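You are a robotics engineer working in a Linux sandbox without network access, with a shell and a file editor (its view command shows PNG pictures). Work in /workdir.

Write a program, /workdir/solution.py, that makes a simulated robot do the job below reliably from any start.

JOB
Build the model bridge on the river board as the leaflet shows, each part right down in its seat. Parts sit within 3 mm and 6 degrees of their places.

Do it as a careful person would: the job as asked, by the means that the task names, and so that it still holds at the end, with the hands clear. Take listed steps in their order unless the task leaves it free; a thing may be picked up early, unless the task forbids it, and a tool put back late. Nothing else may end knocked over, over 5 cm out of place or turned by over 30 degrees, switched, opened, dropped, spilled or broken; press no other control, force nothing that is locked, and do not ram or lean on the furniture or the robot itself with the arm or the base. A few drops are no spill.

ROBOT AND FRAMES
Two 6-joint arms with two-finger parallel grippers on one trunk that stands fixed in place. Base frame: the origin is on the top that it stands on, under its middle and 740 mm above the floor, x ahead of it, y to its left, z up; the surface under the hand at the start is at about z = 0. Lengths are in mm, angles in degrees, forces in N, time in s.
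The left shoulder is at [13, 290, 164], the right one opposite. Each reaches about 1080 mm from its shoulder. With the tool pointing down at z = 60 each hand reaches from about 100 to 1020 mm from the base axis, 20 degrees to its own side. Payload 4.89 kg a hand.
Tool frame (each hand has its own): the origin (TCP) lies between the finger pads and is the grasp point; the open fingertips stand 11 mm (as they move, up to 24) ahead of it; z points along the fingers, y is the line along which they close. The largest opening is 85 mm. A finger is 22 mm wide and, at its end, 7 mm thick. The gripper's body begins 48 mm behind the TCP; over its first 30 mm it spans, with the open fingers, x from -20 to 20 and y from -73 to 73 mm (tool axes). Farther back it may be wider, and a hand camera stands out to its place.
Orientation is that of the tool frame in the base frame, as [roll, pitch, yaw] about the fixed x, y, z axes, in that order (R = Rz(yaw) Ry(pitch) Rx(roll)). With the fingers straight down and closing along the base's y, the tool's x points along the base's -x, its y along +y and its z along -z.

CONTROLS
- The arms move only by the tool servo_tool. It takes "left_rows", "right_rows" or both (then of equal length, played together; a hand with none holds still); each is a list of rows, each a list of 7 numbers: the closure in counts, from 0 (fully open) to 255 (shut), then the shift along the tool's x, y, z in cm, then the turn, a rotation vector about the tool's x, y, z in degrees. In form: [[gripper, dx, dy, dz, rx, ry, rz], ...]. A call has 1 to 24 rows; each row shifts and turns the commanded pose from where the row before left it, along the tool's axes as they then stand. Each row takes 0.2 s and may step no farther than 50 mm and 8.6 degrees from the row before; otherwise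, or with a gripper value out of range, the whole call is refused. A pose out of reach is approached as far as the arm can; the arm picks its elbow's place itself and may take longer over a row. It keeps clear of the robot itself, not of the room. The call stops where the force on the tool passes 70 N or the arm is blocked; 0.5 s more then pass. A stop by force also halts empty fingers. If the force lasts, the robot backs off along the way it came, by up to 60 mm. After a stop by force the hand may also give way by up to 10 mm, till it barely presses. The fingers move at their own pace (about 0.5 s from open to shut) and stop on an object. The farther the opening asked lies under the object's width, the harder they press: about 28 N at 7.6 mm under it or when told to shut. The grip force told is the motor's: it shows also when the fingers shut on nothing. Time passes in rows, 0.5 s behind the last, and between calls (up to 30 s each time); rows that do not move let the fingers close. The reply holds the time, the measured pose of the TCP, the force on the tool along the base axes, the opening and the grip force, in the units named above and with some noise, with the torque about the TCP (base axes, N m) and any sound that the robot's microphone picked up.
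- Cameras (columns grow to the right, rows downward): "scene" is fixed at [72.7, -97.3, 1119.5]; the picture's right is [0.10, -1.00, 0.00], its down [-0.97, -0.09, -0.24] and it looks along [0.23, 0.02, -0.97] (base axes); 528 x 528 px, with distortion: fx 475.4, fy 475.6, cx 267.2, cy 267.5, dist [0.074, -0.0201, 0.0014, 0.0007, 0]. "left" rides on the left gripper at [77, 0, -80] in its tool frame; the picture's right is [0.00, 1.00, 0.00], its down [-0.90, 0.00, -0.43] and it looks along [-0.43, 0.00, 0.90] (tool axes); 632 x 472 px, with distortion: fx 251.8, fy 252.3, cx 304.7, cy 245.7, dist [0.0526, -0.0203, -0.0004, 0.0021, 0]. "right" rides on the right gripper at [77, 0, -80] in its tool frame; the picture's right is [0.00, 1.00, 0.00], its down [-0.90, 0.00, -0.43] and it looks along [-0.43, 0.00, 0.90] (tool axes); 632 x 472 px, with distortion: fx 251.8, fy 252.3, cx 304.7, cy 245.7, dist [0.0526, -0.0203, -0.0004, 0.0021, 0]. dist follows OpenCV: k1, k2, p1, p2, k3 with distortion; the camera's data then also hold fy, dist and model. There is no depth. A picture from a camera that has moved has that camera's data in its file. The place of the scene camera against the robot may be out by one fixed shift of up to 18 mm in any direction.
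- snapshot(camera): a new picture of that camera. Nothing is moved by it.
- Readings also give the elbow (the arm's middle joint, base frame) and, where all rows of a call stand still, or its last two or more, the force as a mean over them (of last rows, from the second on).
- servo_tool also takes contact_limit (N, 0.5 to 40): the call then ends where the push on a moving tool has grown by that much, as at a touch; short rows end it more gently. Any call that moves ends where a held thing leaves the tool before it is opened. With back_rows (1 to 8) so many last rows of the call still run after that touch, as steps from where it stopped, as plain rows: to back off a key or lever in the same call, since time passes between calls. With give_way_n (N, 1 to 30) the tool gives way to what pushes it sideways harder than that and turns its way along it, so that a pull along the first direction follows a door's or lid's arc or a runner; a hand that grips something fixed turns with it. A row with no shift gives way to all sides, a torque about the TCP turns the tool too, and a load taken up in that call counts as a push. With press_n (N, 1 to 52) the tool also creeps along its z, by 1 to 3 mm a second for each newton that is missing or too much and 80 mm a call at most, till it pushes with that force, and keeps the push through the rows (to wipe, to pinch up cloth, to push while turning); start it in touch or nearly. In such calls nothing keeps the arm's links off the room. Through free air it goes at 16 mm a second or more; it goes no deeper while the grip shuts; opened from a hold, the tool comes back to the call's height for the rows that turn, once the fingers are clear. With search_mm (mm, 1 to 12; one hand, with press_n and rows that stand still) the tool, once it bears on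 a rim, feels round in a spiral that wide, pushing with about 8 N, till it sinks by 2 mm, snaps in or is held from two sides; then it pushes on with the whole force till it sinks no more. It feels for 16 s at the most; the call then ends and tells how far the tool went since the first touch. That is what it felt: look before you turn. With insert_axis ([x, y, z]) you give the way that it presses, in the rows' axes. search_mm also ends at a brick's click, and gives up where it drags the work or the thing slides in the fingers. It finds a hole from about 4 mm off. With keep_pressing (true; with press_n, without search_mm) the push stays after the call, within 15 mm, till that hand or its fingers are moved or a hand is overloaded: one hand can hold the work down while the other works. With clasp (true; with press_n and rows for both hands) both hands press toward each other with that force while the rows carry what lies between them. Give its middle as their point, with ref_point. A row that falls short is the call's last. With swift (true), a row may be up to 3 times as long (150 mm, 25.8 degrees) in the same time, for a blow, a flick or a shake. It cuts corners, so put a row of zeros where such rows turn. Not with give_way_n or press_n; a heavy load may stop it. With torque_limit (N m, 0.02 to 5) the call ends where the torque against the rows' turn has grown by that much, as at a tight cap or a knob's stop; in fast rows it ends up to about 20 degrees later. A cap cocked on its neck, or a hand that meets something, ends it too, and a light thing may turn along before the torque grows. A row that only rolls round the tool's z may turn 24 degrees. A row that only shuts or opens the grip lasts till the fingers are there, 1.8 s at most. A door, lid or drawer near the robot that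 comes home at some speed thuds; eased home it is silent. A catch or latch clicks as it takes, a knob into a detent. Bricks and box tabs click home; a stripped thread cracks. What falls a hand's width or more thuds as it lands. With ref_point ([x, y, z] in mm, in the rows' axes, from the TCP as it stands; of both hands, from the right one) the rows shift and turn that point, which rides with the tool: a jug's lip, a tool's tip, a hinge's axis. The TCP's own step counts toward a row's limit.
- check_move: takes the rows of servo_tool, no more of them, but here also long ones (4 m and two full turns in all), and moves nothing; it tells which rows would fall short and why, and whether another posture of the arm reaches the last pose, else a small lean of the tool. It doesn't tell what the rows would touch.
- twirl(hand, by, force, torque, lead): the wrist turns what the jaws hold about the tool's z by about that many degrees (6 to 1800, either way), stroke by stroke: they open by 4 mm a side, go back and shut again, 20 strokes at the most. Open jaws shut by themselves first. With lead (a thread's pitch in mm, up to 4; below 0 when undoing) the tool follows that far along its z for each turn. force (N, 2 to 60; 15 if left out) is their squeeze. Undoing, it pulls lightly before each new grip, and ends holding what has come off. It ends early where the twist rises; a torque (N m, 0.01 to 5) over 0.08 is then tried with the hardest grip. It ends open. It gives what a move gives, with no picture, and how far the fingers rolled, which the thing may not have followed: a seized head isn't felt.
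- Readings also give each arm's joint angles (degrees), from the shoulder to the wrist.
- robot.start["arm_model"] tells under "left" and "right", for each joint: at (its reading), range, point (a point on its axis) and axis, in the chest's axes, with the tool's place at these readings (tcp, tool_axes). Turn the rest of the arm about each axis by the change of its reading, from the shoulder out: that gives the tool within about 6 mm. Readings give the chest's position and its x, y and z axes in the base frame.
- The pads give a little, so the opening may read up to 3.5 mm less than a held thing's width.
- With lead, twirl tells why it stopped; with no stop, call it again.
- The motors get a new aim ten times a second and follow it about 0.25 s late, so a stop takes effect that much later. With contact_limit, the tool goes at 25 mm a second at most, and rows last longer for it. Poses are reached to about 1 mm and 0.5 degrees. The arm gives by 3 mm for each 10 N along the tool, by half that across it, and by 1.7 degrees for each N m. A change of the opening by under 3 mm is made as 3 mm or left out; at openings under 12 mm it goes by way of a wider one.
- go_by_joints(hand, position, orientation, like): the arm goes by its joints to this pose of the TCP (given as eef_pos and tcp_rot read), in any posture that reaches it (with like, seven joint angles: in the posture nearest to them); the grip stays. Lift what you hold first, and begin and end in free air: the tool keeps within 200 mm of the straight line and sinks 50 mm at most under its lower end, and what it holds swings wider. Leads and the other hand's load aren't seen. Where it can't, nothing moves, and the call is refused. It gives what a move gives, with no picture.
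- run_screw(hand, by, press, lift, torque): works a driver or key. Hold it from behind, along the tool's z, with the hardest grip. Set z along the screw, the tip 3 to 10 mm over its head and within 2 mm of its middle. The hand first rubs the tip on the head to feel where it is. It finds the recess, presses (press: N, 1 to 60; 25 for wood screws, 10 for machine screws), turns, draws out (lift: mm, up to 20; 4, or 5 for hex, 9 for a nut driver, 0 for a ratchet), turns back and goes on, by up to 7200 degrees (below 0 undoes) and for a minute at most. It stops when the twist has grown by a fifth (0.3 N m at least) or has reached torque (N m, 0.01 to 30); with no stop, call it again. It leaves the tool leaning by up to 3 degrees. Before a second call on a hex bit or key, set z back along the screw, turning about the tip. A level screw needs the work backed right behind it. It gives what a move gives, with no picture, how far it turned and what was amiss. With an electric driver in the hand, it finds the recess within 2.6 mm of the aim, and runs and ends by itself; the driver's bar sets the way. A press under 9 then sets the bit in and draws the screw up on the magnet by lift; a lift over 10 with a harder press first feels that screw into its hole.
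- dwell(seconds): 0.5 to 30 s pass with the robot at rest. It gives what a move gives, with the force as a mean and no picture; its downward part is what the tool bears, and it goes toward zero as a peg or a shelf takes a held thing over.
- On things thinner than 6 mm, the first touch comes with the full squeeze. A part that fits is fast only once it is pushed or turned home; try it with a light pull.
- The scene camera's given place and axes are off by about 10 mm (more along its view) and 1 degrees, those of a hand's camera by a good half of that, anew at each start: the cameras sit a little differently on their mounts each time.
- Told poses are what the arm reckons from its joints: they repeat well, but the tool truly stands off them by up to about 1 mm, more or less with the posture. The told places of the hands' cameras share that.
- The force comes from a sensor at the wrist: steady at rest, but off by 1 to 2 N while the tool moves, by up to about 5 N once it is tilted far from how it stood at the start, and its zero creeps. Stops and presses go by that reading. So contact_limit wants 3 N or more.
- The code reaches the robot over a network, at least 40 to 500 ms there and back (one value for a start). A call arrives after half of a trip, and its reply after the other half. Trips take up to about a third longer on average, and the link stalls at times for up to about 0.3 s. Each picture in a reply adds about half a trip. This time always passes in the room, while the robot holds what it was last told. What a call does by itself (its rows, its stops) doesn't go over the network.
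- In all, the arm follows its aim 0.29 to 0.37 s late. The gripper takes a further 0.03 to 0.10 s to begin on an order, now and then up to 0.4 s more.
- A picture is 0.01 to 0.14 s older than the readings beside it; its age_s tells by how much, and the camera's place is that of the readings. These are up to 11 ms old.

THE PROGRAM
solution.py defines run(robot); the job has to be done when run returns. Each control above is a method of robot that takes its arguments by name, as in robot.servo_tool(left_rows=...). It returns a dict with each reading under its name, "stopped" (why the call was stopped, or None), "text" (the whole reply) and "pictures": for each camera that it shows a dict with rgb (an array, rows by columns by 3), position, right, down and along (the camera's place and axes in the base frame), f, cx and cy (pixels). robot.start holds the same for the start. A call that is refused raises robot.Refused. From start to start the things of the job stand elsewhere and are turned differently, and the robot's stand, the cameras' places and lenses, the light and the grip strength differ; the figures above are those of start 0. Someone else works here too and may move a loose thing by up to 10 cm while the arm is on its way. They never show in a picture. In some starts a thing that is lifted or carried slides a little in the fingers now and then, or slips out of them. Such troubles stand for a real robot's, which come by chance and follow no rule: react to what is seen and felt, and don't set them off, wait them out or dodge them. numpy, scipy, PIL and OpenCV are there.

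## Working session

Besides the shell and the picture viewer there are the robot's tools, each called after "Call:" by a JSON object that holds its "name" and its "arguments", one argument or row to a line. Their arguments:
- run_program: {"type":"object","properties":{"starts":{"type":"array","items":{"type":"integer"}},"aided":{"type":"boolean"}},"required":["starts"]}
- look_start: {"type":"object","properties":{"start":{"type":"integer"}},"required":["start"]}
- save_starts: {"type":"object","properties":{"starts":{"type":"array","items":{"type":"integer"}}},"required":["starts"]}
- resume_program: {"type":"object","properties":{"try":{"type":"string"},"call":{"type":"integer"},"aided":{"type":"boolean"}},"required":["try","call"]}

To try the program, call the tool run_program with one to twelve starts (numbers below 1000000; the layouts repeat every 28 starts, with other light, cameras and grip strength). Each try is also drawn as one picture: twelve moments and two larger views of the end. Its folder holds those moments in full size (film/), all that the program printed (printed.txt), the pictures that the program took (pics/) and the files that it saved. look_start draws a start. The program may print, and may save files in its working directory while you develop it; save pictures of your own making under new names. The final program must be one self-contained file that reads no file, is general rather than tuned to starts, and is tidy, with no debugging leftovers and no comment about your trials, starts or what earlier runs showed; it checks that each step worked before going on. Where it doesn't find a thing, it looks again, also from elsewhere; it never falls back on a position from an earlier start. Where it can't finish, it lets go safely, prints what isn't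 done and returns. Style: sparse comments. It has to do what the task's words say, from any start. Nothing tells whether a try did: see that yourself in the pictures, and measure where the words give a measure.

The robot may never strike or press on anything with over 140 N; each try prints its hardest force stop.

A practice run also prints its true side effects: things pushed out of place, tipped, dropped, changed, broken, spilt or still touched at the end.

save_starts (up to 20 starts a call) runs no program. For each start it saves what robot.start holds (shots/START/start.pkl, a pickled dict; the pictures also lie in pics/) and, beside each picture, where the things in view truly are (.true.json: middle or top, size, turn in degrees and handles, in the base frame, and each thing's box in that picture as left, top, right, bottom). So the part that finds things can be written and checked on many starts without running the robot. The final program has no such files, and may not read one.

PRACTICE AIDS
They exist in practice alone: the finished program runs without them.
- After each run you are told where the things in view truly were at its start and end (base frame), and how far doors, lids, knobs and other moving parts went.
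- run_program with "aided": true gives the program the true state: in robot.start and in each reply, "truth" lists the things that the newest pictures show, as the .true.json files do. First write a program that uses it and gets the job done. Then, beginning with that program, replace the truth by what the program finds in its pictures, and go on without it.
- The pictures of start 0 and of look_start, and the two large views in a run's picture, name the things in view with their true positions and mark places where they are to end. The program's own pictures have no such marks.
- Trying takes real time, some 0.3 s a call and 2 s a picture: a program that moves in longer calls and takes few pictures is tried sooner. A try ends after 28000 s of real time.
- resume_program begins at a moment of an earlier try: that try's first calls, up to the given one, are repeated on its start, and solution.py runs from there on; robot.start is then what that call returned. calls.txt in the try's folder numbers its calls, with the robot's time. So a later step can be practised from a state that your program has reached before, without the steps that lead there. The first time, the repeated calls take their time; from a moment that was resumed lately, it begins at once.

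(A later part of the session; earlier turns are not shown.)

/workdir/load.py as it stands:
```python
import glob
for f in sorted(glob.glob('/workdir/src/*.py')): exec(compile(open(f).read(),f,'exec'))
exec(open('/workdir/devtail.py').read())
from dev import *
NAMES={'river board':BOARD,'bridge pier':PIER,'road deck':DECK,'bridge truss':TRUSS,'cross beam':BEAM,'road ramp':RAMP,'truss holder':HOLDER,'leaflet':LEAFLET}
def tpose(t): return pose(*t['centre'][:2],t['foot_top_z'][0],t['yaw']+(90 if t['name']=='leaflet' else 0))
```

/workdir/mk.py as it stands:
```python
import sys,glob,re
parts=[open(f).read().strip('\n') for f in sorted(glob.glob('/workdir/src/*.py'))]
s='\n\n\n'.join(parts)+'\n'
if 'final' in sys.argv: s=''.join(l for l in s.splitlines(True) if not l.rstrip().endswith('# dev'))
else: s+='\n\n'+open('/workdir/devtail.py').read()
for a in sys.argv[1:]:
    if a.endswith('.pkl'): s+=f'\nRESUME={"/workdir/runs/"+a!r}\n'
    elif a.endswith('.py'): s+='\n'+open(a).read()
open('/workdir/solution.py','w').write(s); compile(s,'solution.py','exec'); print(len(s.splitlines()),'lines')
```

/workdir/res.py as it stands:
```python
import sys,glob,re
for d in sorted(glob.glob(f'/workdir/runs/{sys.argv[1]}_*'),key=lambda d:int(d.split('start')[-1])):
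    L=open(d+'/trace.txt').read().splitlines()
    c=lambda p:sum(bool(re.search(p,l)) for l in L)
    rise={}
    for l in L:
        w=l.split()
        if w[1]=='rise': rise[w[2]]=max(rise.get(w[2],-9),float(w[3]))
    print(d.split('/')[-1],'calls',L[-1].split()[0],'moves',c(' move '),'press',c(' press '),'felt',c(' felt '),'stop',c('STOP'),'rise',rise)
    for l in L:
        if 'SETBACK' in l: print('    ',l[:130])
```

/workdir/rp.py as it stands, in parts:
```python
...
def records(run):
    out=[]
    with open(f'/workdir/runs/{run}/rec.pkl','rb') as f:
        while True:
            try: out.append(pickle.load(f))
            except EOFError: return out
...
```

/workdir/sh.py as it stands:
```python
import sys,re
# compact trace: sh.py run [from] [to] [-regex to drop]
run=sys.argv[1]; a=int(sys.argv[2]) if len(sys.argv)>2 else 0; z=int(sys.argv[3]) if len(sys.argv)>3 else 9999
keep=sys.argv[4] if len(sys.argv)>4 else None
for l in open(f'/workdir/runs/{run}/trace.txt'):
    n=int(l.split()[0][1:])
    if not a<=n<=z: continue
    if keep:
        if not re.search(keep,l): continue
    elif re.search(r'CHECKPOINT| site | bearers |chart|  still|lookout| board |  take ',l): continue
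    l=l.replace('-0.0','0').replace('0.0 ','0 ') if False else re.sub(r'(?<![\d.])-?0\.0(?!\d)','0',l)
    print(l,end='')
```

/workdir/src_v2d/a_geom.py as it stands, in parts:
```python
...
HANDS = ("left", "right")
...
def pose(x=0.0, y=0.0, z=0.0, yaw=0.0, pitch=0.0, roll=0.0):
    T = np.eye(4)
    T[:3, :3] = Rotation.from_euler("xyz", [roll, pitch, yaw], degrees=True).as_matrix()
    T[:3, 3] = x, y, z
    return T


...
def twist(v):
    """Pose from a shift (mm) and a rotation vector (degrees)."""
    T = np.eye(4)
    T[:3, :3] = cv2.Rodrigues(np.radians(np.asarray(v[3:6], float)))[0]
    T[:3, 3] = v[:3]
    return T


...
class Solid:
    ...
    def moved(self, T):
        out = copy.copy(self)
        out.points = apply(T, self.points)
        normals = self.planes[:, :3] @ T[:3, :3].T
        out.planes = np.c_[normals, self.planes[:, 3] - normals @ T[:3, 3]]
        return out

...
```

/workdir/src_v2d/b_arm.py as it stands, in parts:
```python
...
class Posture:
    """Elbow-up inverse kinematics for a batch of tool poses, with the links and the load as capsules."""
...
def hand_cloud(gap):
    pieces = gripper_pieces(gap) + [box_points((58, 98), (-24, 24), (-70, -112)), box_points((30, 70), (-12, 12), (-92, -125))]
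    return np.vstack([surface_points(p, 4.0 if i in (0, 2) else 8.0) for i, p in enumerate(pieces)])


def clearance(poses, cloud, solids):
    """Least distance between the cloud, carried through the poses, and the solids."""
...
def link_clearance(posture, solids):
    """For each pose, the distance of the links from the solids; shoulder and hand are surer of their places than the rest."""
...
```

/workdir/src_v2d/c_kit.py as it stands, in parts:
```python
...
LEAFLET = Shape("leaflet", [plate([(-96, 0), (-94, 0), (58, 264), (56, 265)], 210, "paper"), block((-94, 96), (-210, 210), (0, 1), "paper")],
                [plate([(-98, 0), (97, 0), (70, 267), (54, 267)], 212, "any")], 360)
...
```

Call:
{"name": "resume_program", "arguments": {
  "try": "025_start41",
  "call": 165,
  "aided": true
}}

```text
start 41: the program crashed; ended at 270 s after 0 calls; force stops 0; side effects: none; picture: runs/026_start41/film.png
truly, at the start (base frame, mm): river board middle [238.0, -382.0, 10.0], turned -85.0 degrees; bridge pier middle [342.0, -63.0, 23.0], turned -148.0 degrees; road ramp middle [459.0, -799.0, 24.0], turned 149.0 degrees; bridge pier middle [456.0, -162.0, 23.0], turned 156.0 degrees; road ramp middle [172.0, -743.0, 24.0], turned 150.0 degrees; road deck middle [238.0, 47.0, 7.0], turned -8.0 degrees; bridge truss middle [351.0, -386.0, 48.0], turned -87.0 degrees; bridge truss middle [395.0, -383.0, 48.0], turned -87.0 degrees; cross beam middle [358.0, -237.0, 10.0], turned -57.0 degrees; cross beam middle [365.0, -630.0, 10.0], turned -44.0 degrees; cross beam middle [290.0, -804.0, 10.0], turned 47.0 degrees; antler piece middle [315.0, 149.0, 56.0], turned -90.0 degrees; moose muzzle middle [315.0, 187.0, 38.0], turned -90.0 degrees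; fir sapling middle [315.0, 225.0, 44.0], turned -90.0 degrees; slotted holder middle [315.0, 225.0, 13.0], turned -90.0 degrees; moose scarf middle [315.0, 263.0, 43.0], turned -90.0 degrees
truly, at the end (base frame, mm): river board middle [238.0, -382.0, 10.0], turned -85.0 degrees; bridge pier middle [231.0, -295.0, 37.0], turned -85.0 degrees; road ramp middle [488.0, -758.0, 22.0], turned 134.0 degrees; bridge pier middle [245.0, -470.0, 37.0], turned 95.0 degrees; road ramp middle [172.0, -743.0, 24.0], turned 150.0 degrees; road deck middle [237.0, -383.0, 55.0], turned -86.0 degrees; bridge truss middle [351.0, -386.0, 48.0], turned -87.0 degrees; bridge truss middle [395.0, -383.0, 48.0], turned -87.0 degrees; cross beam middle [358.0, -237.0, 10.0], turned -57.0 degrees; cross beam middle [365.0, -630.0, 10.0], turned -44.0 degrees; cross beam middle [290.0, -804.0, 10.0], turned 47.0 degrees; leaflet middle [604.0, 490.0, 133.0], turned -90.0 degrees; oval plinth middle [280.0, 490.0, 11.0], turned -90.0 degrees; fir sapling middle [315.0, 301.0, 44.0], turned -90.0 degrees; moose scarf middle [315.0, 263.0, 43.0], turned -90.0 degrees; truss holder middle [373.0, -385.0, 13.0], turned -87.0 degrees
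Traceback (most recent call last):
  File "solution.py", line 2201, in run
    if RESUME: builder = REC.resume(robot); builder.build(); return builder.finish()  # dev
                         ~~~~~~~~~~^^^^^^^
  File "solution.py", line 2256, in resume
    b=U(open(RESUME,'rb')).load(); b.scout.recent=[]; b.arms.link_room=14.0; b.__dict__.setdefault("shaken",False); b.arms.refused=[]; b.planner.failures=[f for f in b.planner.failures if len(f)==2]
        ~~~~^^^^^^^^^^^^^
FileNotFoundError: [Errno 2] No such file or directory: '/workdir/runs/runs/025_start41/ck_165.pkl'
```

```bash
cd /workdir && python mk.py 025_start41/ck_165.pkl
```

```text
2262 lines
```

Call:
{"name": "resume_program", "arguments": {
  "try": "025_start41",
  "call": 165,
  "aided": true
}}

```text
start 41: the program crashed; ended at 270 s after 0 calls; force stops 0; side effects: none; picture: runs/027_start41/film.png
truly, at the start (base frame, mm): river board middle [238.0, -382.0, 10.0], turned -85.0 degrees; bridge pier middle [342.0, -63.0, 23.0], turned -148.0 degrees; road ramp middle [459.0, -799.0, 24.0], turned 149.0 degrees; bridge pier middle [456.0, -162.0, 23.0], turned 156.0 degrees; road ramp middle [172.0, -743.0, 24.0], turned 150.0 degrees; road deck middle [238.0, 47.0, 7.0], turned -8.0 degrees; bridge truss middle [351.0, -386.0, 48.0], turned -87.0 degrees; bridge truss middle [395.0, -383.0, 48.0], turned -87.0 degrees; cross beam middle [358.0, -237.0, 10.0], turned -57.0 degrees; cross beam middle [365.0, -630.0, 10.0], turned -44.0 degrees; cross beam middle [290.0, -804.0, 10.0], turned 47.0 degrees; antler piece middle [315.0, 149.0, 56.0], turned -90.0 degrees; moose muzzle middle [315.0, 187.0, 38.0], turned -90.0 degrees; fir sapling middle [315.0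, 225.0, 44.0], turned -90.0 degrees; slotted holder middle [315.0, 225.0, 13.0], turned -90.0 degrees; moose scarf middle [315.0, 263.0, 43.0], turned -90.0 degrees
truly, at the end (base frame, mm): river board middle [238.0, -382.0, 10.0], turned -85.0 degrees; bridge pier middle [231.0, -295.0, 37.0], turned -85.0 degrees; road ramp middle [488.0, -758.0, 22.0], turned 134.0 degrees; road ramp middle [172.0, -743.0, 24.0], turned 150.0 degrees; road deck middle [237.0, -383.0, 55.0], turned -86.0 degrees; bridge truss middle [351.0, -386.0, 48.0], turned -87.0 degrees; bridge truss middle [395.0, -383.0, 48.0], turned -87.0 degrees; cross beam middle [358.0, -237.0, 10.0], turned -57.0 degrees; cross beam middle [365.0, -630.0, 10.0], turned -44.0 degrees; cross beam middle [290.0, -804.0, 10.0], turned 47.0 degrees; leaflet middle [604.0, 490.0, 133.0], turned -90.0 degrees; narrow slotted holder middle [425.0, 530.0, 13.0], turned -90.0 degrees; leg piece middle [315.0, 713.0, 64.0], turned -90.0 degrees; oval plinth middle [280.0, 490.0, 11.0], turned -90.0 degrees; belly rib middle [315.0, 679.0, 46.0], turned -90.0 degrees; fir sapling middle [315.0, 301.0, 44.0], turned -90.0 degrees
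Traceback (most recent call last):
  File "solution.py", line 2201, in run
    if RESUME: builder = REC.resume(robot); builder.build(); return builder.finish()  # dev
                         ~~~~~~~~~~^^^^^^^
  File "solution.py", line 2256, in resume
    b=U(open(RESUME,'rb')).load(); b.scout.recent=[]; b.arms.link_room=14.0; b.__dict__.setdefault("shaken",False); b.arms.refused=[]; b.planner.failures=[f for f in b.planner.failures if len(f)==2]
        ~~~~^^^^^^^^^^^^^
FileNotFoundError: [Errno 2] No such file or directory: '/workdir/runs/025_start41/ck_165.pkl'
```

```bash
cd /workdir && ls runs/025_start41/ck_180.pkl && python mk.py 025_start41/ck_180.pkl
```

```text
runs/025_start41/ck_180.pkl
2262 lines
```

Call:
{"name": "resume_program", "arguments": {
  "try": "025_start41",
  "call": 180,
  "aided": true
}}

```text
start 41: the program ran to its end; ended at 791 s after 270 calls; force stops 0; side effects: none; picture: runs/028_start41/film.png
truly, at the start (base frame, mm): river board middle [238.0, -382.0, 10.0], turned -85.0 degrees; bridge pier middle [342.0, -63.0, 23.0], turned -148.0 degrees; road ramp middle [459.0, -799.0, 24.0], turned 149.0 degrees; bridge pier middle [456.0, -162.0, 23.0], turned 156.0 degrees; road ramp middle [172.0, -743.0, 24.0], turned 150.0 degrees; road deck middle [238.0, 47.0, 7.0], turned -8.0 degrees; bridge truss middle [351.0, -386.0, 48.0], turned -87.0 degrees; bridge truss middle [395.0, -383.0, 48.0], turned -87.0 degrees; cross beam middle [358.0, -237.0, 10.0], turned -57.0 degrees; cross beam middle [365.0, -630.0, 10.0], turned -44.0 degrees; cross beam middle [290.0, -804.0, 10.0], turned 47.0 degrees; antler piece middle [315.0, 149.0, 56.0], turned -90.0 degrees; moose muzzle middle [315.0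, 187.0, 38.0], turned -90.0 degrees; fir sapling middle [315.0, 225.0, 44.0], turned -90.0 degrees; slotted holder middle [315.0, 225.0, 13.0], turned -90.0 degrees; moose scarf middle [315.0, 263.0, 43.0], turned -90.0 degrees
truly, at the end (base frame, mm): river board middle [238.0, -383.0, 10.0], turned -86.0 degrees; bridge pier middle [231.0, -295.0, 37.0], turned -85.0 degrees; road ramp middle [250.0, -541.0, 38.0], turned 94.0 degrees; bridge pier middle [245.0, -471.0, 37.0], turned 94.0 degrees; road ramp middle [225.0, -223.0, 38.0], turned -86.0 degrees; road deck middle [237.0, -383.0, 55.0], turned -85.0 degrees; bridge truss middle [259.0, -381.0, 89.0], turned -85.0 degrees; bridge truss middle [216.0, -385.0, 89.0], turned -85.0 degrees; cross beam middle [234.0, -341.0, 122.0], turned -85.0 degrees; cross beam middle [238.0, -383.0, 122.0], turned 95.0 degrees; cross beam middle [241.0, -425.0, 122.0], turned 95.0 degrees; truss holder middle [373.0, -385.0, 13.0], turned -87.0 degrees; leaflet middle [604.0, -359.0, 133.0], turned -89.0 degrees
The bridge is built.
```

```bash
cd /workdir && python sh.py 028_start41 0 999 'move|SETBACK|laid|took|felt' | cut -c1-150; python mk.py
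```

```text
#0 move ramp right 7.38 [159.9 -737.3 32.6] 151.11 0.63 64 to [200.0 -80.0 0] False
#10 took False 43.90 [-0.7 -0.2 -0.3 -0.1 0.2 0.1] [0.3 -0.7 0.1]
#17 laid ramp [201.0 -79.9 -2.1 0 -0.2 179.9] -2.18
#19 move beam right 6.35 [290.3 -805.1 28.0] 136.61 0.07 30 to [440.0 -520.0 0] False
#28 took False 10.10 [-0.2 -0.3 -0.3 -0.2 0.1 -0.2] [0.1 -0.5 -0.2]
#33 laid beam [440.1 -520.2 0.1 -0.1 0 150.1] 0.06
#35 move ramp right 44.95 [472.7 -751.6 37.0] 303.38 45.94 59 to [120.0 -600.0 55.0] False
#44 took False 41.20 [0.3 0.6 -0.3 -0.3 0 0.1] [4.6 0.6 0.5]
#51 laid ramp [119.8 -600.3 55.0 90.9 52.7 -90.7] -0.30
#53 move ramp right 21.54 [102.2 -631.0 48.7] 240.04 50.00 64 to [360.0 -80.0 0] False
#62 took False 43.90 [-0.2 0.1 0.2 -0.2 -0.2 0.1] [3.6 -0.7 0]
#70 laid ramp [360.3 -80.2 0.7 -0.1 -0.2 180.0] 0.61
#72 move truss right 2.09 [351.6 -384.6 81.3] 93.16 10.20 26 to [260.1 -381.2 53.2] True
#79 took False 5.90 [-0.4 0.4 0.7 -0.1 0.1 0] [-0.8 -0.6 0.3]
#94 move truss left 4.76 [393.2 -360.2 82.5] 93.29 10.09 26 to [216.9 -384.8 53.2] True
#105 took False 5.90 [0.1 -0.2 -0.4 0.3 0 0] [0.7 -1.0 0.4]
#122 move beam right 1.75 [360.1 -236.1 29.8] 212.85 9.99 30 to [233.5 -340.7 112.4] True
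#134 took False 10.10 [-0.8 0.1 0.1 0.1 0.2 -0.1] [-0.5 0.1 0]
#147 move beam left 2.87 [359.9 -160.1 28.2] 179.90 0.00 30 to [238.3 -382.4 112.3] True
#158 took False 10.10 [0.4 -0.2 0.4 -0.1 -0.1 0.1] [0.3 -0.5 0.5]
#171 move beam right 7.41 [443.6 -514.0 30.4] 240.10 30.00 30 to [240.7 -424.6 112.4] True
#181 took False 10.10 [1.0 0.1 0.4 0.1 0 -0.2] [-3.0 -0.7 0.9]
#195 move ramp right 1.82 [189.0 -79.9 35.0] 179.90 10.00 64 to [225.7 -223.2 15.0] True
#206 took False 43.90 [-1.1 -0.4 -0.5 0 0 -0.1] [0.1 -0.3 0.7]
#215  felt [-0.3 1.5 -1.7 0.2 -0.1 0] [-3.2 -0.4 13.1]
#226 move ramp left 8.23 [342.2 -80.3 35.9] 179.97 20.00 64 to [250.1 -540.9 14.6] True
#239 took False 43.90 [0.8 0.1 0.1 -0.1 0.2 -0.2] [0.8 -0.3 0.1]
#249  felt [-0.6 1.2 -2.2 -0.1 0.8 -0.2] [0.8 -1.7 17.1]
2260 lines
```

Call:
{"name": "run_program", "arguments": {
  "starts": [54,56,58,59,61,64]
}}

```text
start 54: the program ran to its end; ended at 886 s after 439 calls; force stops 0; side effects: none; picture: runs/029_start54/film.png
truly, at the start (base frame, mm): river board middle [245.0, -381.0, 10.0], turned -89.0 degrees; bridge pier middle [462.0, -161.0, 23.0], turned 3.0 degrees; road ramp middle [127.0, -758.0, 24.0], turned 122.0 degrees; bridge pier middle [347.0, -167.0, 23.0], turned -58.0 degrees; road ramp middle [251.0, -852.0, 24.0], turned -86.0 degrees; road deck middle [344.0, -9.0, 7.0], turned 144.0 degrees; bridge truss middle [367.0, -452.0, 48.0], turned -81.0 degrees; bridge truss middle [411.0, -446.0, 48.0], turned -81.0 degrees; cross beam middle [402.0, -207.0, 10.0], turned 176.0 degrees; cross beam middle [338.0, -697.0, 10.0], turned 120.0 degrees; cross beam middle [416.0, -645.0, 10.0], turned 5.0 degrees; antler piece middle [315.0, 149.0, 56.0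], turned -90.0 degrees; leaflet middle [608.0, -383.0, 133.0], turned -91.0 degrees; moose muzzle middle [315.0, 187.0, 38.0], turned -90.0 degrees; fir sapling middle [315.0, 225.0, 44.0], turned -90.0 degrees; slotted holder middle [315.0, 225.0, 13.0], turned -90.0 degrees
truly, at the end (base frame, mm): river board middle [245.0, -381.0, 10.0], turned -90.0 degrees; bridge pier middle [246.0, -469.0, 37.0], turned 91.0 degrees; road ramp middle [246.0, -540.0, 38.0], turned 90.0 degrees; bridge pier middle [245.0, -293.0, 37.0], turned -89.0 degrees; road ramp middle [244.0, -221.0, 38.0], turned -89.0 degrees; road deck middle [245.0, -381.0, 55.0], turned 90.0 degrees; bridge truss middle [267.0, -381.0, 89.0], turned -90.0 degrees; bridge truss middle [223.0, -381.0, 89.0], turned -90.0 degrees; cross beam middle [245.0, -381.0, 122.0], turned 90.0 degrees; cross beam middle [245.0, -339.0, 122.0], turned -90.0 degrees; cross beam middle [246.0, -423.0, 122.0], turned -90.0 degrees; truss holder middle [389.0, -449.0, 13.0], turned -81.0 degrees; leaflet middle [604.0, 490.0, 133.0], turned -90.0 degrees; narrow slotted holder middle [425.0, 530.0, 13.0], turned -90.0 degrees; leaflet middle [608.0, -383.0, 133.0], turned -91.0 degrees; leg piece middle [315.0, 713.0, 64.0], turned -90.0 degrees
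the ramp slipped out of the right hand
the ramp slipped out of the right hand
The bridge is built.

start 56: the program ran to its end; ended at 514 s after 295 calls; force stops 0; side effects: none; picture: runs/029_start56/film.png
truly, at the start (base frame, mm): river board middle [198.0, 80.0, 10.0], turned 75.0 degrees; bridge pier middle [454.0, 220.0, 23.0], turned -143.0 degrees; road ramp middle [203.0, -286.0, 24.0], turned 10.0 degrees; bridge pier middle [461.0, 316.0, 23.0], turned -171.0 degrees; road ramp middle [365.0, -448.0, 24.0], turned 16.0 degrees; road deck middle [290.0, 424.0, 7.0], turned -31.0 degrees; bridge truss middle [410.0, -4.0, 48.0], turned -113.0 degrees; bridge truss middle [451.0, -21.0, 48.0], turned -113.0 degrees; cross beam middle [446.0, 116.0, 10.0], turned -127.0 degrees; cross beam middle [450.0, -378.0, 10.0], turned -112.0 degrees; cross beam middle [488.0, -232.0, 10.0], turned -99.0 degrees; leaflet middle [615.0, 5.0, 133.0], turned -89.0 degrees; truss holder middle [430.0, -13.0, 13.0], turned -113.0 degrees
truly, at the end (base frame, mm): river board middle [198.0, 81.0, 10.0], turned 74.0 degrees; bridge pier middle [174.0, -4.0, 37.0], turned -105.0 degrees; road ramp middle [241.0, 235.0, 38.0], turned -106.0 degrees; bridge pier middle [221.0, 166.0, 37.0], turned -105.0 degrees; road ramp middle [155.0, -73.0, 38.0], turned 74.0 degrees; road deck middle [197.0, 81.0, 55.0], turned -106.0 degrees; bridge truss middle [219.0, 75.0, 89.0], turned -106.0 degrees; bridge truss middle [176.0, 86.0, 89.0], turned -106.0 degrees; cross beam middle [209.0, 121.0, 122.0], turned -106.0 degrees; cross beam middle [186.0, 40.0, 122.0], turned -106.0 degrees; cross beam middle [197.0, 80.0, 122.0], turned -105.0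 degrees; truss holder middle [430.0, -13.0, 13.0], turned -113.0 degrees; leaflet middle [615.0, 5.0, 133.0], turned -89.0 degrees
the ramp is no longer where it was
The bridge is built.

start 58: the program ran to its end; ended at 434 s after 279 calls; force stops 0; side effects: none; picture: runs/029_start58/film.png
truly, at the start (base frame, mm): river board middle [199.0, 34.0, 10.0], turned 80.0 degrees; bridge pier middle [314.0, 323.0, 23.0], turned -107.0 degrees; road ramp middle [282.0, -327.0, 24.0], turned 92.0 degrees; bridge pier middle [409.0, 339.0, 23.0], turned 141.0 degrees; road ramp middle [121.0, -297.0, 24.0], turned 140.0 degrees; road deck middle [387.0, 471.0, 7.0], turned -20.0 degrees; bridge truss middle [348.0, 44.0, 48.0], turned -97.0 degrees; bridge truss middle [392.0, 39.0, 48.0], turned -97.0 degrees; cross beam middle [395.0, -198.0, 10.0], turned -140.0 degrees; cross beam middle [355.0, -92.0, 10.0], turned -59.0 degrees; cross beam middle [461.0, -264.0, 10.0], turned 53.0 degrees; leaflet middle [556.0, 60.0, 133.0], turned -87.0 degrees; truss holder middle [370.0, 42.0, 13.0], turned -97.0 degrees
truly, at the end (base frame, mm): river board middle [199.0, 34.0, 10.0], turned 80.0 degrees; bridge pier middle [215.0, 120.0, 37.0], turned -100.0 degrees; road ramp middle [172.0, -123.0, 38.0], turned 80.0 degrees; bridge pier middle [184.0, -53.0, 37.0], turned 80.0 degrees; road ramp middle [228.0, 191.0, 38.0], turned -100.0 degrees; road deck middle [199.0, 34.0, 55.0], turned -100.0 degrees; bridge truss middle [178.0, 38.0, 89.0], turned -100.0 degrees; bridge truss middle [221.0, 30.0, 89.0], turned -100.0 degrees; cross beam middle [192.0, -7.0, 122.0], turned -100.0 degrees; cross beam middle [207.0, 75.0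, 122.0], turned -100.0 degrees; cross beam middle [200.0, 34.0, 122.0], turned 80.0 degrees; truss holder middle [370.0, 42.0, 13.0], turned -97.0 degrees; leaflet middle [556.0, 60.0, 133.0], turned -87.0 degrees
The bridge is built.

start 59: the program ran to its end; ended at 499 s after 275 calls; force stops 0; side effects: none; picture: runs/029_start59/film.png
truly, at the start (base frame, mm): river board middle [189.0, 3.0, 10.0], turned -85.0 degrees; bridge pier middle [86.0, 264.0, 23.0], turned -86.0 degrees; road ramp middle [411.0, -296.0, 24.0], turned 17.0 degrees; road ramp middle [327.0, -454.0, 24.0], turned -171.0 degrees; road deck middle [461.0, 329.0, 7.0], turned 13.0 degrees; bridge truss middle [307.0, 47.0, 48.0], turned -85.0 degrees; bridge truss middle [351.0, 50.0, 48.0], turned -85.0 degrees; cross beam middle [328.0, -234.0, 10.0], turned 92.0 degrees; cross beam middle [373.0, -112.0, 10.0], turned -24.0 degrees; cross beam middle [316.0, -184.0, 10.0], turned -107.0 degrees; leaflet middle [561.0, 18.0, 133.0], turned -89.0 degrees; truss holder middle [329.0, 49.0, 13.0], turned -85.0 degrees
truly, at the end (base frame, mm): river board middle [190.0, 3.0, 10.0], turned -85.0 degrees; bridge pier middle [197.0, -84.0, 37.0], turned -85.0 degrees; road ramp middle [204.0, -156.0, 38.0], turned 95.0 degrees; bridge pier middle [182.0, 91.0, 37.0], turned -85.0 degrees; road ramp middle [176.0, 163.0, 38.0], turned -85.0 degrees; road deck middle [189.0, 3.0, 55.0], turned 95.0 degrees; bridge truss middle [167.0, 1.0, 89.0], turned -85.0 degrees; bridge truss middle [211.0, 5.0, 89.0], turned -85.0 degrees; cross beam middle [193.0, -39.0, 122.0], turned 95.0 degrees; cross beam middle [186.0, 45.0, 122.0], turned -85.0 degrees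; cross beam middle [189.0, 3.0, 122.0], turned -85.0 degrees; truss holder middle [329.0, 49.0, 13.0], turned -85.0 degrees; leaflet middle [561.0, 18.0, 133.0], turned -89.0 degrees
The bridge is built.

start 61: the program ran to its end; ended at 570 s after 311 calls; force stops 0; side effects: none; picture: runs/029_start61/film.png
truly, at the start (base frame, mm): river board middle [140.0, 68.0, 10.0], turned -91.0 degrees; bridge pier middle [307.0, 236.0, 23.0], turned 21.0 degrees; road ramp middle [221.0, -219.0, 24.0], turned -8.0 degrees; bridge pier middle [-82.0, 80.0, 23.0], turned -135.0 degrees; road ramp middle [350.0, -345.0, 24.0], turned -122.0 degrees; road deck middle [218.0, 410.0, 7.0], turned -43.0 degrees; bridge truss middle [264.0, 65.0, 48.0], turned -110.0 degrees; bridge truss middle [306.0, 50.0, 48.0], turned -110.0 degrees; cross beam middle [244.0, 239.0, 10.0], turned 49.0 degrees; cross beam middle [376.0, -234.0, 10.0], turned -92.0 degrees; leaflet middle [457.0, 51.0, 133.0], turned -90.0 degrees; truss holder middle [285.0, 57.0, 13.0], turned -110.0 degrees
truly, at the end (base frame, mm): river board middle [141.0, 70.0, 10.0], turned -91.0 degrees; bridge pier middle [142.0, 158.0, 37.0], turned 89.0 degrees; road ramp middle [139.0, -89.0, 38.0], turned 89.0 degrees; bridge pier middle [139.0, -18.0, 37.0], turned 89.0 degrees; road ramp middle [143.0, 230.0, 38.0], turned -91.0 degrees; road deck middle [141.0, 70.0, 55.0], turned 89.0 degrees; bridge truss middle [163.0, 70.0, 89.0], turned -91.0 degrees; bridge truss middle [119.0, 71.0, 89.0], turned -91.0 degrees; cross beam middle [142.0, 113.0, 122.0], turned 89.0 degrees; cross beam middle [140.0, 70.0, 122.0], turned 89.0 degrees; cross beam middle [140.0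, 29.0, 122.0], turned -91.0 degrees; truss holder middle [285.0, 57.0, 13.0], turned -110.0 degrees; leaflet middle [457.0, 51.0, 133.0], turned -90.0 degrees
a beam does not seem to be in its seat
The bridge is built.

start 64: the program ran to its end; ended at 422 s after 273 calls; force stops 0; side effects: none; picture: runs/029_start64/film.png
truly, at the start (base frame, mm): river board middle [270.0, 62.0, 10.0], turned -93.0 degrees; bridge pier middle [437.0, 184.0, 23.0], turned 163.0 degrees; road ramp middle [359.0, -237.0, 24.0], turned -161.0 degrees; bridge pier middle [51.0, 183.0, 23.0], turned 147.0 degrees; road ramp middle [199.0, -280.0, 24.0], turned -3.0 degrees; road deck middle [372.0, 359.0, 7.0], turned 1.0 degrees; bridge truss middle [392.0, 28.0, 48.0], turned -94.0 degrees; bridge truss middle [436.0, 24.0, 48.0], turned -94.0 degrees; cross beam middle [496.0, -344.0, 10.0], turned -142.0 degrees; cross beam middle [434.0, -114.0, 10.0], turned -104.0 degrees; cross beam middle [500.0, -249.0, 10.0], turned 103.0 degrees; leaflet middle [594.0, 38.0, 133.0], turned -93.0 degrees; truss holder middle [414.0, 26.0, 13.0], turned -94.0 degrees
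truly, at the end (base frame, mm): river board middle [270.0, 61.0, 10.0], turned -93.0 degrees; bridge pier middle [276.0, 149.0, 37.0], turned 87.0 degrees; road ramp middle [262.0, -98.0, 38.0], turned 87.0 degrees; bridge pier middle [266.0, -26.0, 37.0], turned 87.0 degrees; road ramp middle [280.0, 221.0, 38.0], turned -93.0 degrees; road deck middle [271.0, 62.0, 55.0], turned 87.0 degrees; bridge truss middle [249.0, 64.0, 89.0], turned -93.0 degrees; bridge truss middle [293.0, 61.0, 89.0], turned -93.0 degrees; cross beam middle [269.0, 21.0, 122.0], turned -93.0 degrees; cross beam middle [274.0, 104.0, 122.0], turned -93.0 degrees; cross beam middle [271.0, 63.0, 122.0], turned 87.0 degrees; truss holder middle [414.0, 26.0, 13.0], turned -94.0 degrees; leaflet middle [594.0, 38.0, 133.0], turned -93.0 degrees
The bridge is built.
```

Call:
{"name": "run_program", "arguments": {
  "starts": [65,66,68,71,72,73,74]
}}

```text
start 65: the program ran to its end; ended at 464 s after 283 calls; force stops 0; side effects: none; picture: runs/030_start65/film.png
truly, at the start (base frame, mm): river board middle [297.0, 23.0, 10.0], turned -91.0 degrees; road ramp middle [117.0, 36.0, 24.0], turned 56.0 degrees; bridge pier middle [415.0, 185.0, 23.0], turned -151.0 degrees; road ramp middle [526.0, -331.0, 24.0], turned 5.0 degrees; road deck middle [325.0, 457.0, 7.0], turned -3.0 degrees; bridge truss middle [399.0, -12.0, 48.0], turned -84.0 degrees; bridge truss middle [443.0, -7.0, 48.0], turned -84.0 degrees; cross beam middle [245.0, -307.0, 10.0], turned 89.0 degrees; cross beam middle [430.0, -246.0, 10.0], turned -93.0 degrees; cross beam middle [321.0, -262.0, 10.0], turned 120.0 degrees; leaflet middle [598.0, -37.0, 133.0], turned -92.0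 degrees; truss holder middle [421.0, -9.0, 13.0], turned -84.0 degrees
truly, at the end (base frame, mm): river board middle [297.0, 22.0, 10.0], turned -92.0 degrees; bridge pier middle [300.0, 110.0, 37.0], turned -92.0 degrees; road ramp middle [301.0, 182.0, 38.0], turned -91.0 degrees; bridge pier middle [295.0, -66.0, 37.0], turned -92.0 degrees; road ramp middle [292.0, -137.0, 38.0], turned 88.0 degrees; road deck middle [298.0, 22.0, 55.0], turned 88.0 degrees; bridge truss middle [276.0, 23.0, 89.0], turned -92.0 degrees; bridge truss middle [320.0, 22.0, 89.0], turned -92.0 degrees; cross beam middle [299.0, 64.0, 122.0], turned 88.0 degrees; cross beam middle [298.0, 23.0, 122.0], turned -92.0 degrees; cross beam middle [296.0, -19.0, 122.0], turned 88.0 degrees; truss holder middle [421.0, -9.0, 13.0], turned -84.0 degrees; leaflet middle [598.0, -29.0, 133.0], turned -93.0 degrees
a ramp does not seem to be in its seat
The bridge is built.

start 66: the program ran to its end; ended at 476 s after 267 calls; force stops 0; side effects: none; picture: runs/030_start66/film.png
truly, at the start (base frame, mm): river board middle [183.0, -11.0, 10.0], turned -91.0 degrees; bridge pier middle [318.0, 187.0, 23.0], turned 100.0 degrees; road ramp middle [339.0, -204.0, 24.0], turned 168.0 degrees; bridge pier middle [302.0, 121.0, 23.0], turned -73.0 degrees; road ramp middle [352.0, -431.0, 24.0], turned 101.0 degrees; road deck middle [333.0, 344.0, 7.0], turned -110.0 degrees; bridge truss middle [290.0, -55.0, 48.0], turned -97.0 degrees; bridge truss middle [334.0, -60.0, 48.0], turned -97.0 degrees; cross beam middle [208.0, -317.0, 10.0], turned 130.0 degrees; cross beam middle [317.0, -284.0, 10.0], turned 13.0 degrees; cross beam middle [458.0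, -313.0, 10.0], turned -23.0 degrees; leaflet middle [555.0, -44.0, 133.0], turned -88.0 degrees; truss holder middle [312.0, -58.0, 13.0], turned -97.0 degrees
truly, at the end (base frame, mm): river board middle [183.0, -11.0, 10.0], turned -91.0 degrees; bridge pier middle [184.0, 77.0, 37.0], turned 89.0 degrees; road ramp middle [186.0, 149.0, 38.0], turned -91.0 degrees; bridge pier middle [181.0, -99.0, 37.0], turned -91.0 degrees; road ramp middle [180.0, -171.0, 38.0], turned 89.0 degrees; road deck middle [182.0, -11.0, 55.0], turned -91.0 degrees; bridge truss middle [161.0, -10.0, 89.0], turned -91.0 degrees; bridge truss middle [205.0, -11.0, 89.0], turned -91.0 degrees; cross beam middle [184.0, 31.0, 122.0], turned 89.0 degrees; cross beam middle [182.0, -53.0, 122.0], turned 89.0 degrees; cross beam middle [183.0, -11.0, 122.0], turned -91.0 degrees; truss holder middle [311.0, -58.0, 13.0], turned -97.0 degrees; leaflet middle [555.0, -44.0, 133.0], turned -88.0 degrees
The bridge is built.

start 68: the program ran to its end; ended at 539 s after 293 calls; force stops 0; side effects: none; picture: runs/030_start68/film.png
truly, at the start (base frame, mm): river board middle [275.0, -30.0, 10.0], turned -90.0 degrees; bridge pier middle [236.0, 279.0, 23.0], turned 167.0 degrees; road ramp middle [92.0, -197.0, 24.0], turned -17.0 degrees; bridge pier middle [441.0, 111.0, 23.0], turned -32.0 degrees; road ramp middle [415.0, -186.0, 24.0], turned 148.0 degrees; road deck middle [405.0, 354.0, 7.0], turned -58.0 degrees; bridge truss middle [413.0, -26.0, 48.0], turned -93.0 degrees; bridge truss middle [457.0, -28.0, 48.0], turned -93.0 degrees; cross beam middle [178.0, 53.0, 10.0], turned -34.0 degrees; cross beam middle [322.0, -388.0, 10.0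], turned 17.0 degrees; cross beam middle [528.0, -316.0, 10.0], turned -130.0 degrees; leaflet middle [600.0, -34.0, 133.0], turned -89.0 degrees; truss holder middle [435.0, -27.0, 13.0], turned -93.0 degrees
truly, at the end (base frame, mm): river board middle [275.0, -30.0, 10.0], turned -90.0 degrees; bridge pier middle [275.0, -117.0, 37.0], turned 90.0 degrees; road ramp middle [276.0, 129.0, 38.0], turned -90.0 degrees; bridge pier middle [275.0, 58.0, 37.0], turned -90.0 degrees; road ramp middle [275.0, -190.0, 38.0], turned 90.0 degrees; road deck middle [276.0, -29.0, 55.0], turned -90.0 degrees; bridge truss middle [298.0, -29.0, 89.0], turned -90.0 degrees; bridge truss middle [254.0, -29.0, 89.0], turned -90.0 degrees; cross beam middle [276.0, 13.0, 122.0], turned -90.0 degrees; cross beam middle [276.0, -71.0, 122.0], turned 90.0 degrees; cross beam middle [276.0, -29.0, 122.0], turned -90.0 degrees; truss holder middle [435.0, -27.0, 13.0], turned -94.0 degrees; antler piece middle [315.0, 499.0, 56.0], turned -90.0 degrees; moose muzzle middle [315.0, 537.0, 38.0], turned -90.0 degrees; leaflet middle [600.0, -34.0, 133.0], turned -89.0 degrees; moose scarf middle [315.0, 613.0, 43.0], turned -90.0 degrees
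The bridge is built.

start 71: the program ran to its end; ended at 458 s after 287 calls; force stops 0; side effects: none; picture: runs/030_start71/film.png
truly, at the start (base frame, mm): river board middle [204.0, 42.0, 10.0], turned -82.0 degrees; road ramp middle [212.0, -306.0, 24.0], turned 26.0 degrees; bridge pier middle [357.0, 198.0, 23.0], turned 140.0 degrees; road ramp middle [344.0, -421.0, 24.0], turned 159.0 degrees; road deck middle [333.0, 415.0, 7.0], turned 3.0 degrees; bridge truss middle [349.0, 39.0, 48.0], turned -93.0 degrees; bridge truss middle [393.0, 37.0, 48.0], turned -93.0 degrees; cross beam middle [381.0, -136.0, 10.0], turned -57.0 degrees; cross beam middle [336.0, -329.0, 10.0], turned -47.0 degrees; cross beam middle [380.0, -279.0, 10.0], turned 92.0 degrees; leaflet middle [532.0, -91.0, 133.0], turned -88.0 degrees; truss holder middle [371.0, 38.0, 13.0], turned -93.0 degrees
truly, at the end (base frame, mm): river board middle [204.0, 42.0, 10.0], turned -82.0 degrees; bridge pier middle [216.0, -45.0, 37.0], turned -82.0 degrees; road ramp middle [182.0, 200.0, 38.0], turned -82.0 degrees; bridge pier middle [192.0, 129.0, 37.0], turned 98.0 degrees; road ramp middle [226.0, -116.0, 38.0], turned 98.0 degrees; road deck middle [204.0, 42.0, 55.0], turned -82.0 degrees; bridge truss middle [226.0, 45.0, 89.0], turned -82.0 degrees; bridge truss middle [182.0, 39.0, 89.0], turned -82.0 degrees; cross beam middle [198.0, 83.0, 122.0], turned -82.0 degrees; cross beam middle [210.0, 0.0, 122.0], turned -82.0 degrees; cross beam middle [204.0, 42.0, 122.0], turned 98.0 degrees; truss holder middle [371.0, 38.0, 13.0], turned -93.0 degrees; leaflet middle [532.0, -91.0, 133.0], turned -88.0 degrees
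the ramp is no longer where it was
The bridge is built.

start 72: the program ran to its end; ended at 498 s after 319 calls; force stops 0; side effects: none; picture: runs/030_start72/film.png
truly, at the start (base frame, mm): river board middle [243.0, 106.0, 10.0], turned -88.0 degrees; bridge pier middle [368.0, 221.0, 23.0], turned -154.0 degrees; road ramp middle [100.0, -147.0, 24.0], turned -130.0 degrees; bridge pier middle [129.0, 276.0, 23.0], turned -161.0 degrees; road ramp middle [203.0, -275.0, 24.0], turned -148.0 degrees; road deck middle [370.0, 494.0, 7.0], turned 2.0 degrees; bridge truss middle [357.0, -18.0, 48.0], turned -104.0 degrees; bridge truss middle [399.0, -29.0, 48.0], turned -104.0 degrees; cross beam middle [134.0, 59.0, 10.0], turned -36.0 degrees; cross beam middle [335.0, -271.0, 10.0], turned 89.0 degrees; cross beam middle [300.0, -197.0, 10.0], turned -28.0 degrees; leaflet middle [552.0, 150.0, 133.0], turned -90.0 degrees; truss holder middle [378.0, -24.0, 13.0], turned -104.0 degrees
truly, at the end (base frame, mm): river board middle [243.0, 106.0, 10.0], turned -89.0 degrees; bridge pier middle [241.0, 194.0, 37.0], turned -88.0 degrees; road ramp middle [239.0, 265.0, 38.0], turned -89.0 degrees; bridge pier middle [246.0, 18.0, 37.0], turned -89.0 degrees; road ramp middle [248.0, -54.0, 38.0], turned 92.0 degrees; road deck middle [244.0, 106.0, 55.0], turned -88.0 degrees; bridge truss middle [222.0, 106.0, 89.0], turned -88.0 degrees; bridge truss middle [266.0, 107.0, 89.0], turned -88.0 degrees; cross beam middle [243.0, 148.0, 122.0], turned -89.0 degrees; cross beam middle [245.0, 64.0, 122.0], turned 91.0 degrees; cross beam middle [245.0, 106.0, 122.0], turned -89.0 degrees; truss holder middle [378.0, -24.0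, 13.0], turned -104.0 degrees; leaflet middle [552.0, 150.0, 133.0], turned -90.0 degrees
the pier is no longer where it was
the deck slipped out of the left hand
The bridge is built.

start 73: the program ran to its end; ended at 480 s after 294 calls; force stops 0; side effects: none; picture: runs/030_start73/film.png
truly, at the start (base frame, mm): river board middle [228.0, 31.0, 10.0], turned -79.0 degrees; bridge pier middle [362.0, 167.0, 23.0], turned -4.0 degrees; bridge pier middle [414.0, 268.0, 23.0], turned -123.0 degrees; road ramp middle [218.0, -445.0, 24.0], turned 80.0 degrees; road deck middle [364.0, 437.0, 7.0], turned -19.0 degrees; bridge truss middle [377.0, 31.0, 48.0], turned -89.0 degrees; bridge truss middle [421.0, 32.0, 48.0], turned -89.0 degrees; cross beam middle [375.0, -268.0, 10.0], turned -80.0 degrees; cross beam middle [379.0, -362.0, 10.0], turned 16.0 degrees; cross beam middle [544.0, -284.0, 10.0], turned 159.0 degrees; leaflet middle [601.0, 100.0, 133.0], turned -92.0 degrees; truss holder middle [399.0, 31.0, 13.0], turned -89.0 degrees
truly, at the end (base frame, mm): river board middle [228.0, 32.0, 10.0], turned -79.0 degrees; bridge pier middle [244.0, -54.0, 37.0], turned -79.0 degrees; road ramp middle [198.0, 189.0, 38.0], turned -79.0 degrees; bridge pier middle [211.0, 119.0, 37.0], turned -79.0 degrees; road ramp middle [258.0, -124.0, 38.0], turned 101.0 degrees; road deck middle [227.0, 33.0, 55.0], turned -79.0 degrees; bridge truss middle [249.0, 38.0, 89.0], turned -79.0 degrees; bridge truss middle [206.0, 29.0, 89.0], turned -79.0 degrees; cross beam middle [227.0, 34.0, 122.0], turned -79.0 degrees; cross beam middle [235.0, -8.0, 122.0], turned 101.0 degrees; cross beam middle [220.0, 75.0, 122.0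], turned 101.0 degrees; truss holder middle [399.0, 31.0, 13.0], turned -89.0 degrees; leaflet middle [601.0, 100.0, 133.0], turned -92.0 degrees
the pier is no longer where it was
The bridge is built.

start 74: the program ran to its end; ended at 485 s after 285 calls; force stops 0; side effects: none; picture: runs/030_start74/film.png
truly, at the start (base frame, mm): river board middle [294.0, 33.0, 10.0], turned -89.0 degrees; bridge pier middle [400.0, 486.0, 23.0], turned -2.0 degrees; road ramp middle [138.0, 45.0, 24.0], turned -79.0 degrees; bridge pier middle [447.0, 351.0, 23.0], turned 133.0 degrees; road ramp middle [140.0, -170.0, 24.0], turned 79.0 degrees; road deck middle [269.0, 353.0, 7.0], turned -1.0 degrees; bridge truss middle [417.0, 2.0, 48.0], turned -92.0 degrees; bridge truss middle [461.0, 0.0, 48.0], turned -92.0 degrees; cross beam middle [449.0, 177.0, 10.0], turned -157.0 degrees; cross beam middle [226.0, -306.0, 10.0], turned -167.0 degrees; cross beam middle [404.0, -256.0, 10.0], turned 163.0 degrees; leaflet middle [597.0, 17.0, 133.0], turned -91.0 degrees; truss holder middle [439.0, 1.0, 13.0], turned -92.0 degrees
truly, at the end (base frame, mm): river board middle [293.0, 33.0, 10.0], turned -89.0 degrees; bridge pier middle [293.0, 120.0, 37.0], turned -89.0 degrees; road ramp middle [291.0, 192.0, 38.0], turned -89.0 degrees; bridge pier middle [295.0, -56.0, 37.0], turned 91.0 degrees; road ramp middle [296.0, -127.0, 38.0], turned 91.0 degrees; road deck middle [294.0, 32.0, 55.0], turned -89.0 degrees; bridge truss middle [272.0, 31.0, 89.0], turned -89.0 degrees; bridge truss middle [316.0, 32.0, 89.0], turned -89.0 degrees; cross beam middle [293.0, 74.0, 122.0], turned -89.0 degrees; cross beam middle [294.0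, 31.0, 122.0], turned -89.0 degrees; cross beam middle [294.0, -10.0, 122.0], turned 91.0 degrees; truss holder middle [439.0, 1.0, 13.0], turned -92.0 degrees; leaflet middle [597.0, 17.0, 133.0], turned -91.0 degrees
The bridge is built.
```

```bash
cd /workdir; python res.py 029; python res.py 030
```

```text
029_start54 calls #438 moves 16 press 11 felt 4 stop 2 rise {'pier': 0.52, 'deck': 0.34, 'truss': 0.66, 'beam': 3.2, 'ramp': 2.72}
     #311 SETBACK the ramp slipped out of the right hand 630.90 [239.7 -91.0 67.6]
     #373 SETBACK the ramp slipped out of the right hand 760.10 [221.8 -71.1 56.5]
029_start56 calls #294 moves 11 press 10 felt 0 stop 0 rise {'pier': 1.65, 'deck': 0.27, 'truss': 0.85, 'beam': 0.79, 'ramp': 2.8}
     #221 SETBACK the ramp is no longer where it was 389.00 [202.3 -286.1 23.4]
029_start58 calls #278 moves 10 press 10 felt 3 stop 0 rise {'pier': 0.6, 'deck': 0.22, 'truss': -0.15, 'beam': 2.6, 'ramp': 2.8}
029_start59 calls #274 moves 10 press 10 felt 0 stop 0 rise {'pier': 0.47, 'deck': 0.51, 'truss': 0.17, 'beam': 2.89, 'ramp': 3.36}
029_start61 calls #310 moves 12 press 10 felt 1 stop 0 rise {'pier': 0.06, 'deck': 0.29, 'truss': 0.49, 'beam': 1.28, 'ramp': 2.15}
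     #187 SETBACK unseated beam
029_start64 calls #272 moves 10 press 10 felt 0 stop 0 rise {'pier': 0.78, 'deck': 0.19, 'truss': 0.19, 'beam': 1.61, 'ramp': 2.28}
030_start65 calls #282 moves 10 press 10 felt 0 stop 0 rise {'pier': 1.35, 'deck': 0.31, 'truss': 1.19, 'beam': 1.25, 'ramp': 3.78}
     #262 SETBACK unseated ramp
030_start66 calls #266 moves 10 press 10 felt 0 stop 0 rise {'pier': 1.41, 'deck': 0.22, 'truss': 0.49, 'beam': 1.57, 'ramp': 2.41}
030_start68 calls #292 moves 14 press 10 felt 0 stop 0 rise {'pier': 1.23, 'deck': 0.28, 'truss': 0.14, 'beam': 0.44, 'ramp': 2.39}
030_start71 calls #286 moves 11 press 10 felt 0 stop 0 rise {'pier': 0.99, 'deck': 0.11, 'truss': 0.17, 'beam': 2.9, 'ramp': 2.52}
     #255 SETBACK the ramp is no longer where it was 409.60 [210.6 -305.4 23.8]
030_start72 calls #318 moves 12 press 10 felt 2 stop 1 rise {'pier': 0.9, 'deck': 0.19, 'truss': 0.27, 'beam': 1.17, 'ramp': 1.65}
     #62 SETBACK the pier is no longer where it was 94.40 [128.9 275.3 24.1]
     #99 SETBACK the deck slipped out of the left hand 149.00 [339.6 335.5 59.5]
030_start73 calls #293 moves 13 press 10 felt 2 stop 0 rise {'pier': 0.53, 'deck': 0.3, 'truss': 2.24, 'beam': 0.6, 'ramp': 2.03}
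     #66 SETBACK the pier is no longer where it was 103.80 [361.5 166.9 23.9]
030_start74 calls #284 moves 11 press 10 felt 0 stop 0 rise {'pier': 1.61, 'deck': 0.31, 'truss': 0.85, 'beam': 1.36, 'ramp': 1.23}
```

```bash
cd /workdir && export OMP_NUM_THREADS=1 OPENBLAS_NUM_THREADS=1 && python sh.py 030_start65 0 999 'leaflet|move|SETBACK' | cut -c1-140; cat > near.py <<'E'
exec(open('rp.py').read())
import sys
run=sys.argv[1]; L=pose(*map(float,sys.argv[2:4]),0,float(sys.argv[4])+90)
R=records(run); body=moved(LEAFLET.solids,L); last={h:None for h in HANDS}; out=[]
for n,(name,kw,r) in enumerate(R):
    if name not in('start','servo_tool') or isinstance(r,tuple): continue
    for h in HANDS:
        T=pose(*r[h+'_eef_pos'],*r[h+'_tcp_rot'][::-1])
        if h+'_rows' in kw:
            P=[last[h]]
            for row in kw[h+'_rows']: P.append(P[-1]@twist(np.array(row[1:])*[10,10,10,1,1,1]))
            c=clearance(P,hand_cloud(round(r[h+'_finger_gap'])),body); l=link_clearance(Posture(h,P),body).min()
            if min(c,l)<25: print(n,h,round(c,1),round(l,1),T[:3,3].round(),np.round(r[h+'_wrist_force'],1))
        last[h]=T
E
python near.py 030_start65 598 -37 -92
```

```text
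#3 leaflet [596.0 -37.2] 0.76 0.64 0.60
#29 leaflet [603.0 24.0] 0.72 0.72 1.60
#29 move pier left 1.31 [293.8 292.5 36.4] 155.16 0.22 44 to [298.8 110.7 14.0] True
#53 move pier left 1.85 [414.0 185.0 35.7] 119.97 0.38 44 to [294.7 -65.6 14.6] True
#75 move deck left 7.57 [366.6 454.4 23.1] 177.38 10.00 78 to [296.6 22.2 48.3] True
#100 move truss left 1.58 [397.3 -12.9 81.5] 95.92 0.59 26 to [275.3 22.6 53.9] True
#123 move truss left 1.65 [441.9 -8.0 81.2] 95.54 0.45 26 to [318.5 21.0 53.4] True
#145 move beam right 1.69 [320.8 -261.5 28.1] 209.50 0.19 30 to [296.5 -20.5 112.7] True
#168 move beam right 1.82 [429.8 -245.6 28.3] 176.55 0.27 30 to [297.5 22.1 112.2] True
#188 move beam left 2.27 [244.0 -306.7 28.4] 180.07 0.44 30 to [298.6 64.8 111.9] True
#211 move ramp right 1.81 [538.2 -326.7 34.9] 5.48 0.20 64 to [293.0 -137.8 14.7] True
#235 move ramp right 6.26 [136.2 65.9 35.1] 236.12 10.40 64 to [301.2 180.8 13.7] True
#262 SETBACK unseated ramp
174 right 18.8 40.0 [ 430. -246.   28.] [ 0.2 -0.1  1. ]
175 right 18.8 40.0 [ 430. -246.   28.] [0.2 0.1 1.1]
176 right 18.8 40.0 [ 430. -246.   51.] [0.1 0.2 0. ]
214 right 20.9 40.0 [ 537. -327.   95.] [ 0.6 -0.2  1.2]
216 right 18.4 40.0 [ 540. -330.   85.] [-0.3  0.   0.4]
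217 right 17.0 40.0 [ 540. -330.   33.] [0.3 0.4 0.6]
218 right 21.6 40.0 [ 540. -330.   33.] [0.2 0.4 0.6]
219 right 22.8 40.0 [ 540. -330.   33.] [0.5 0.4 0.6]
220 right 22.8 40.0 [ 540. -330.   33.] [0.4 0.4 0.6]
221 right 22.8 40.0 [ 540. -330.   57.] [ 0.2 -0.5 -0.9]
223 right 19.1 33.3 [ 348. -145.   88.] [ 0.6 -0.3 -0.5]
```

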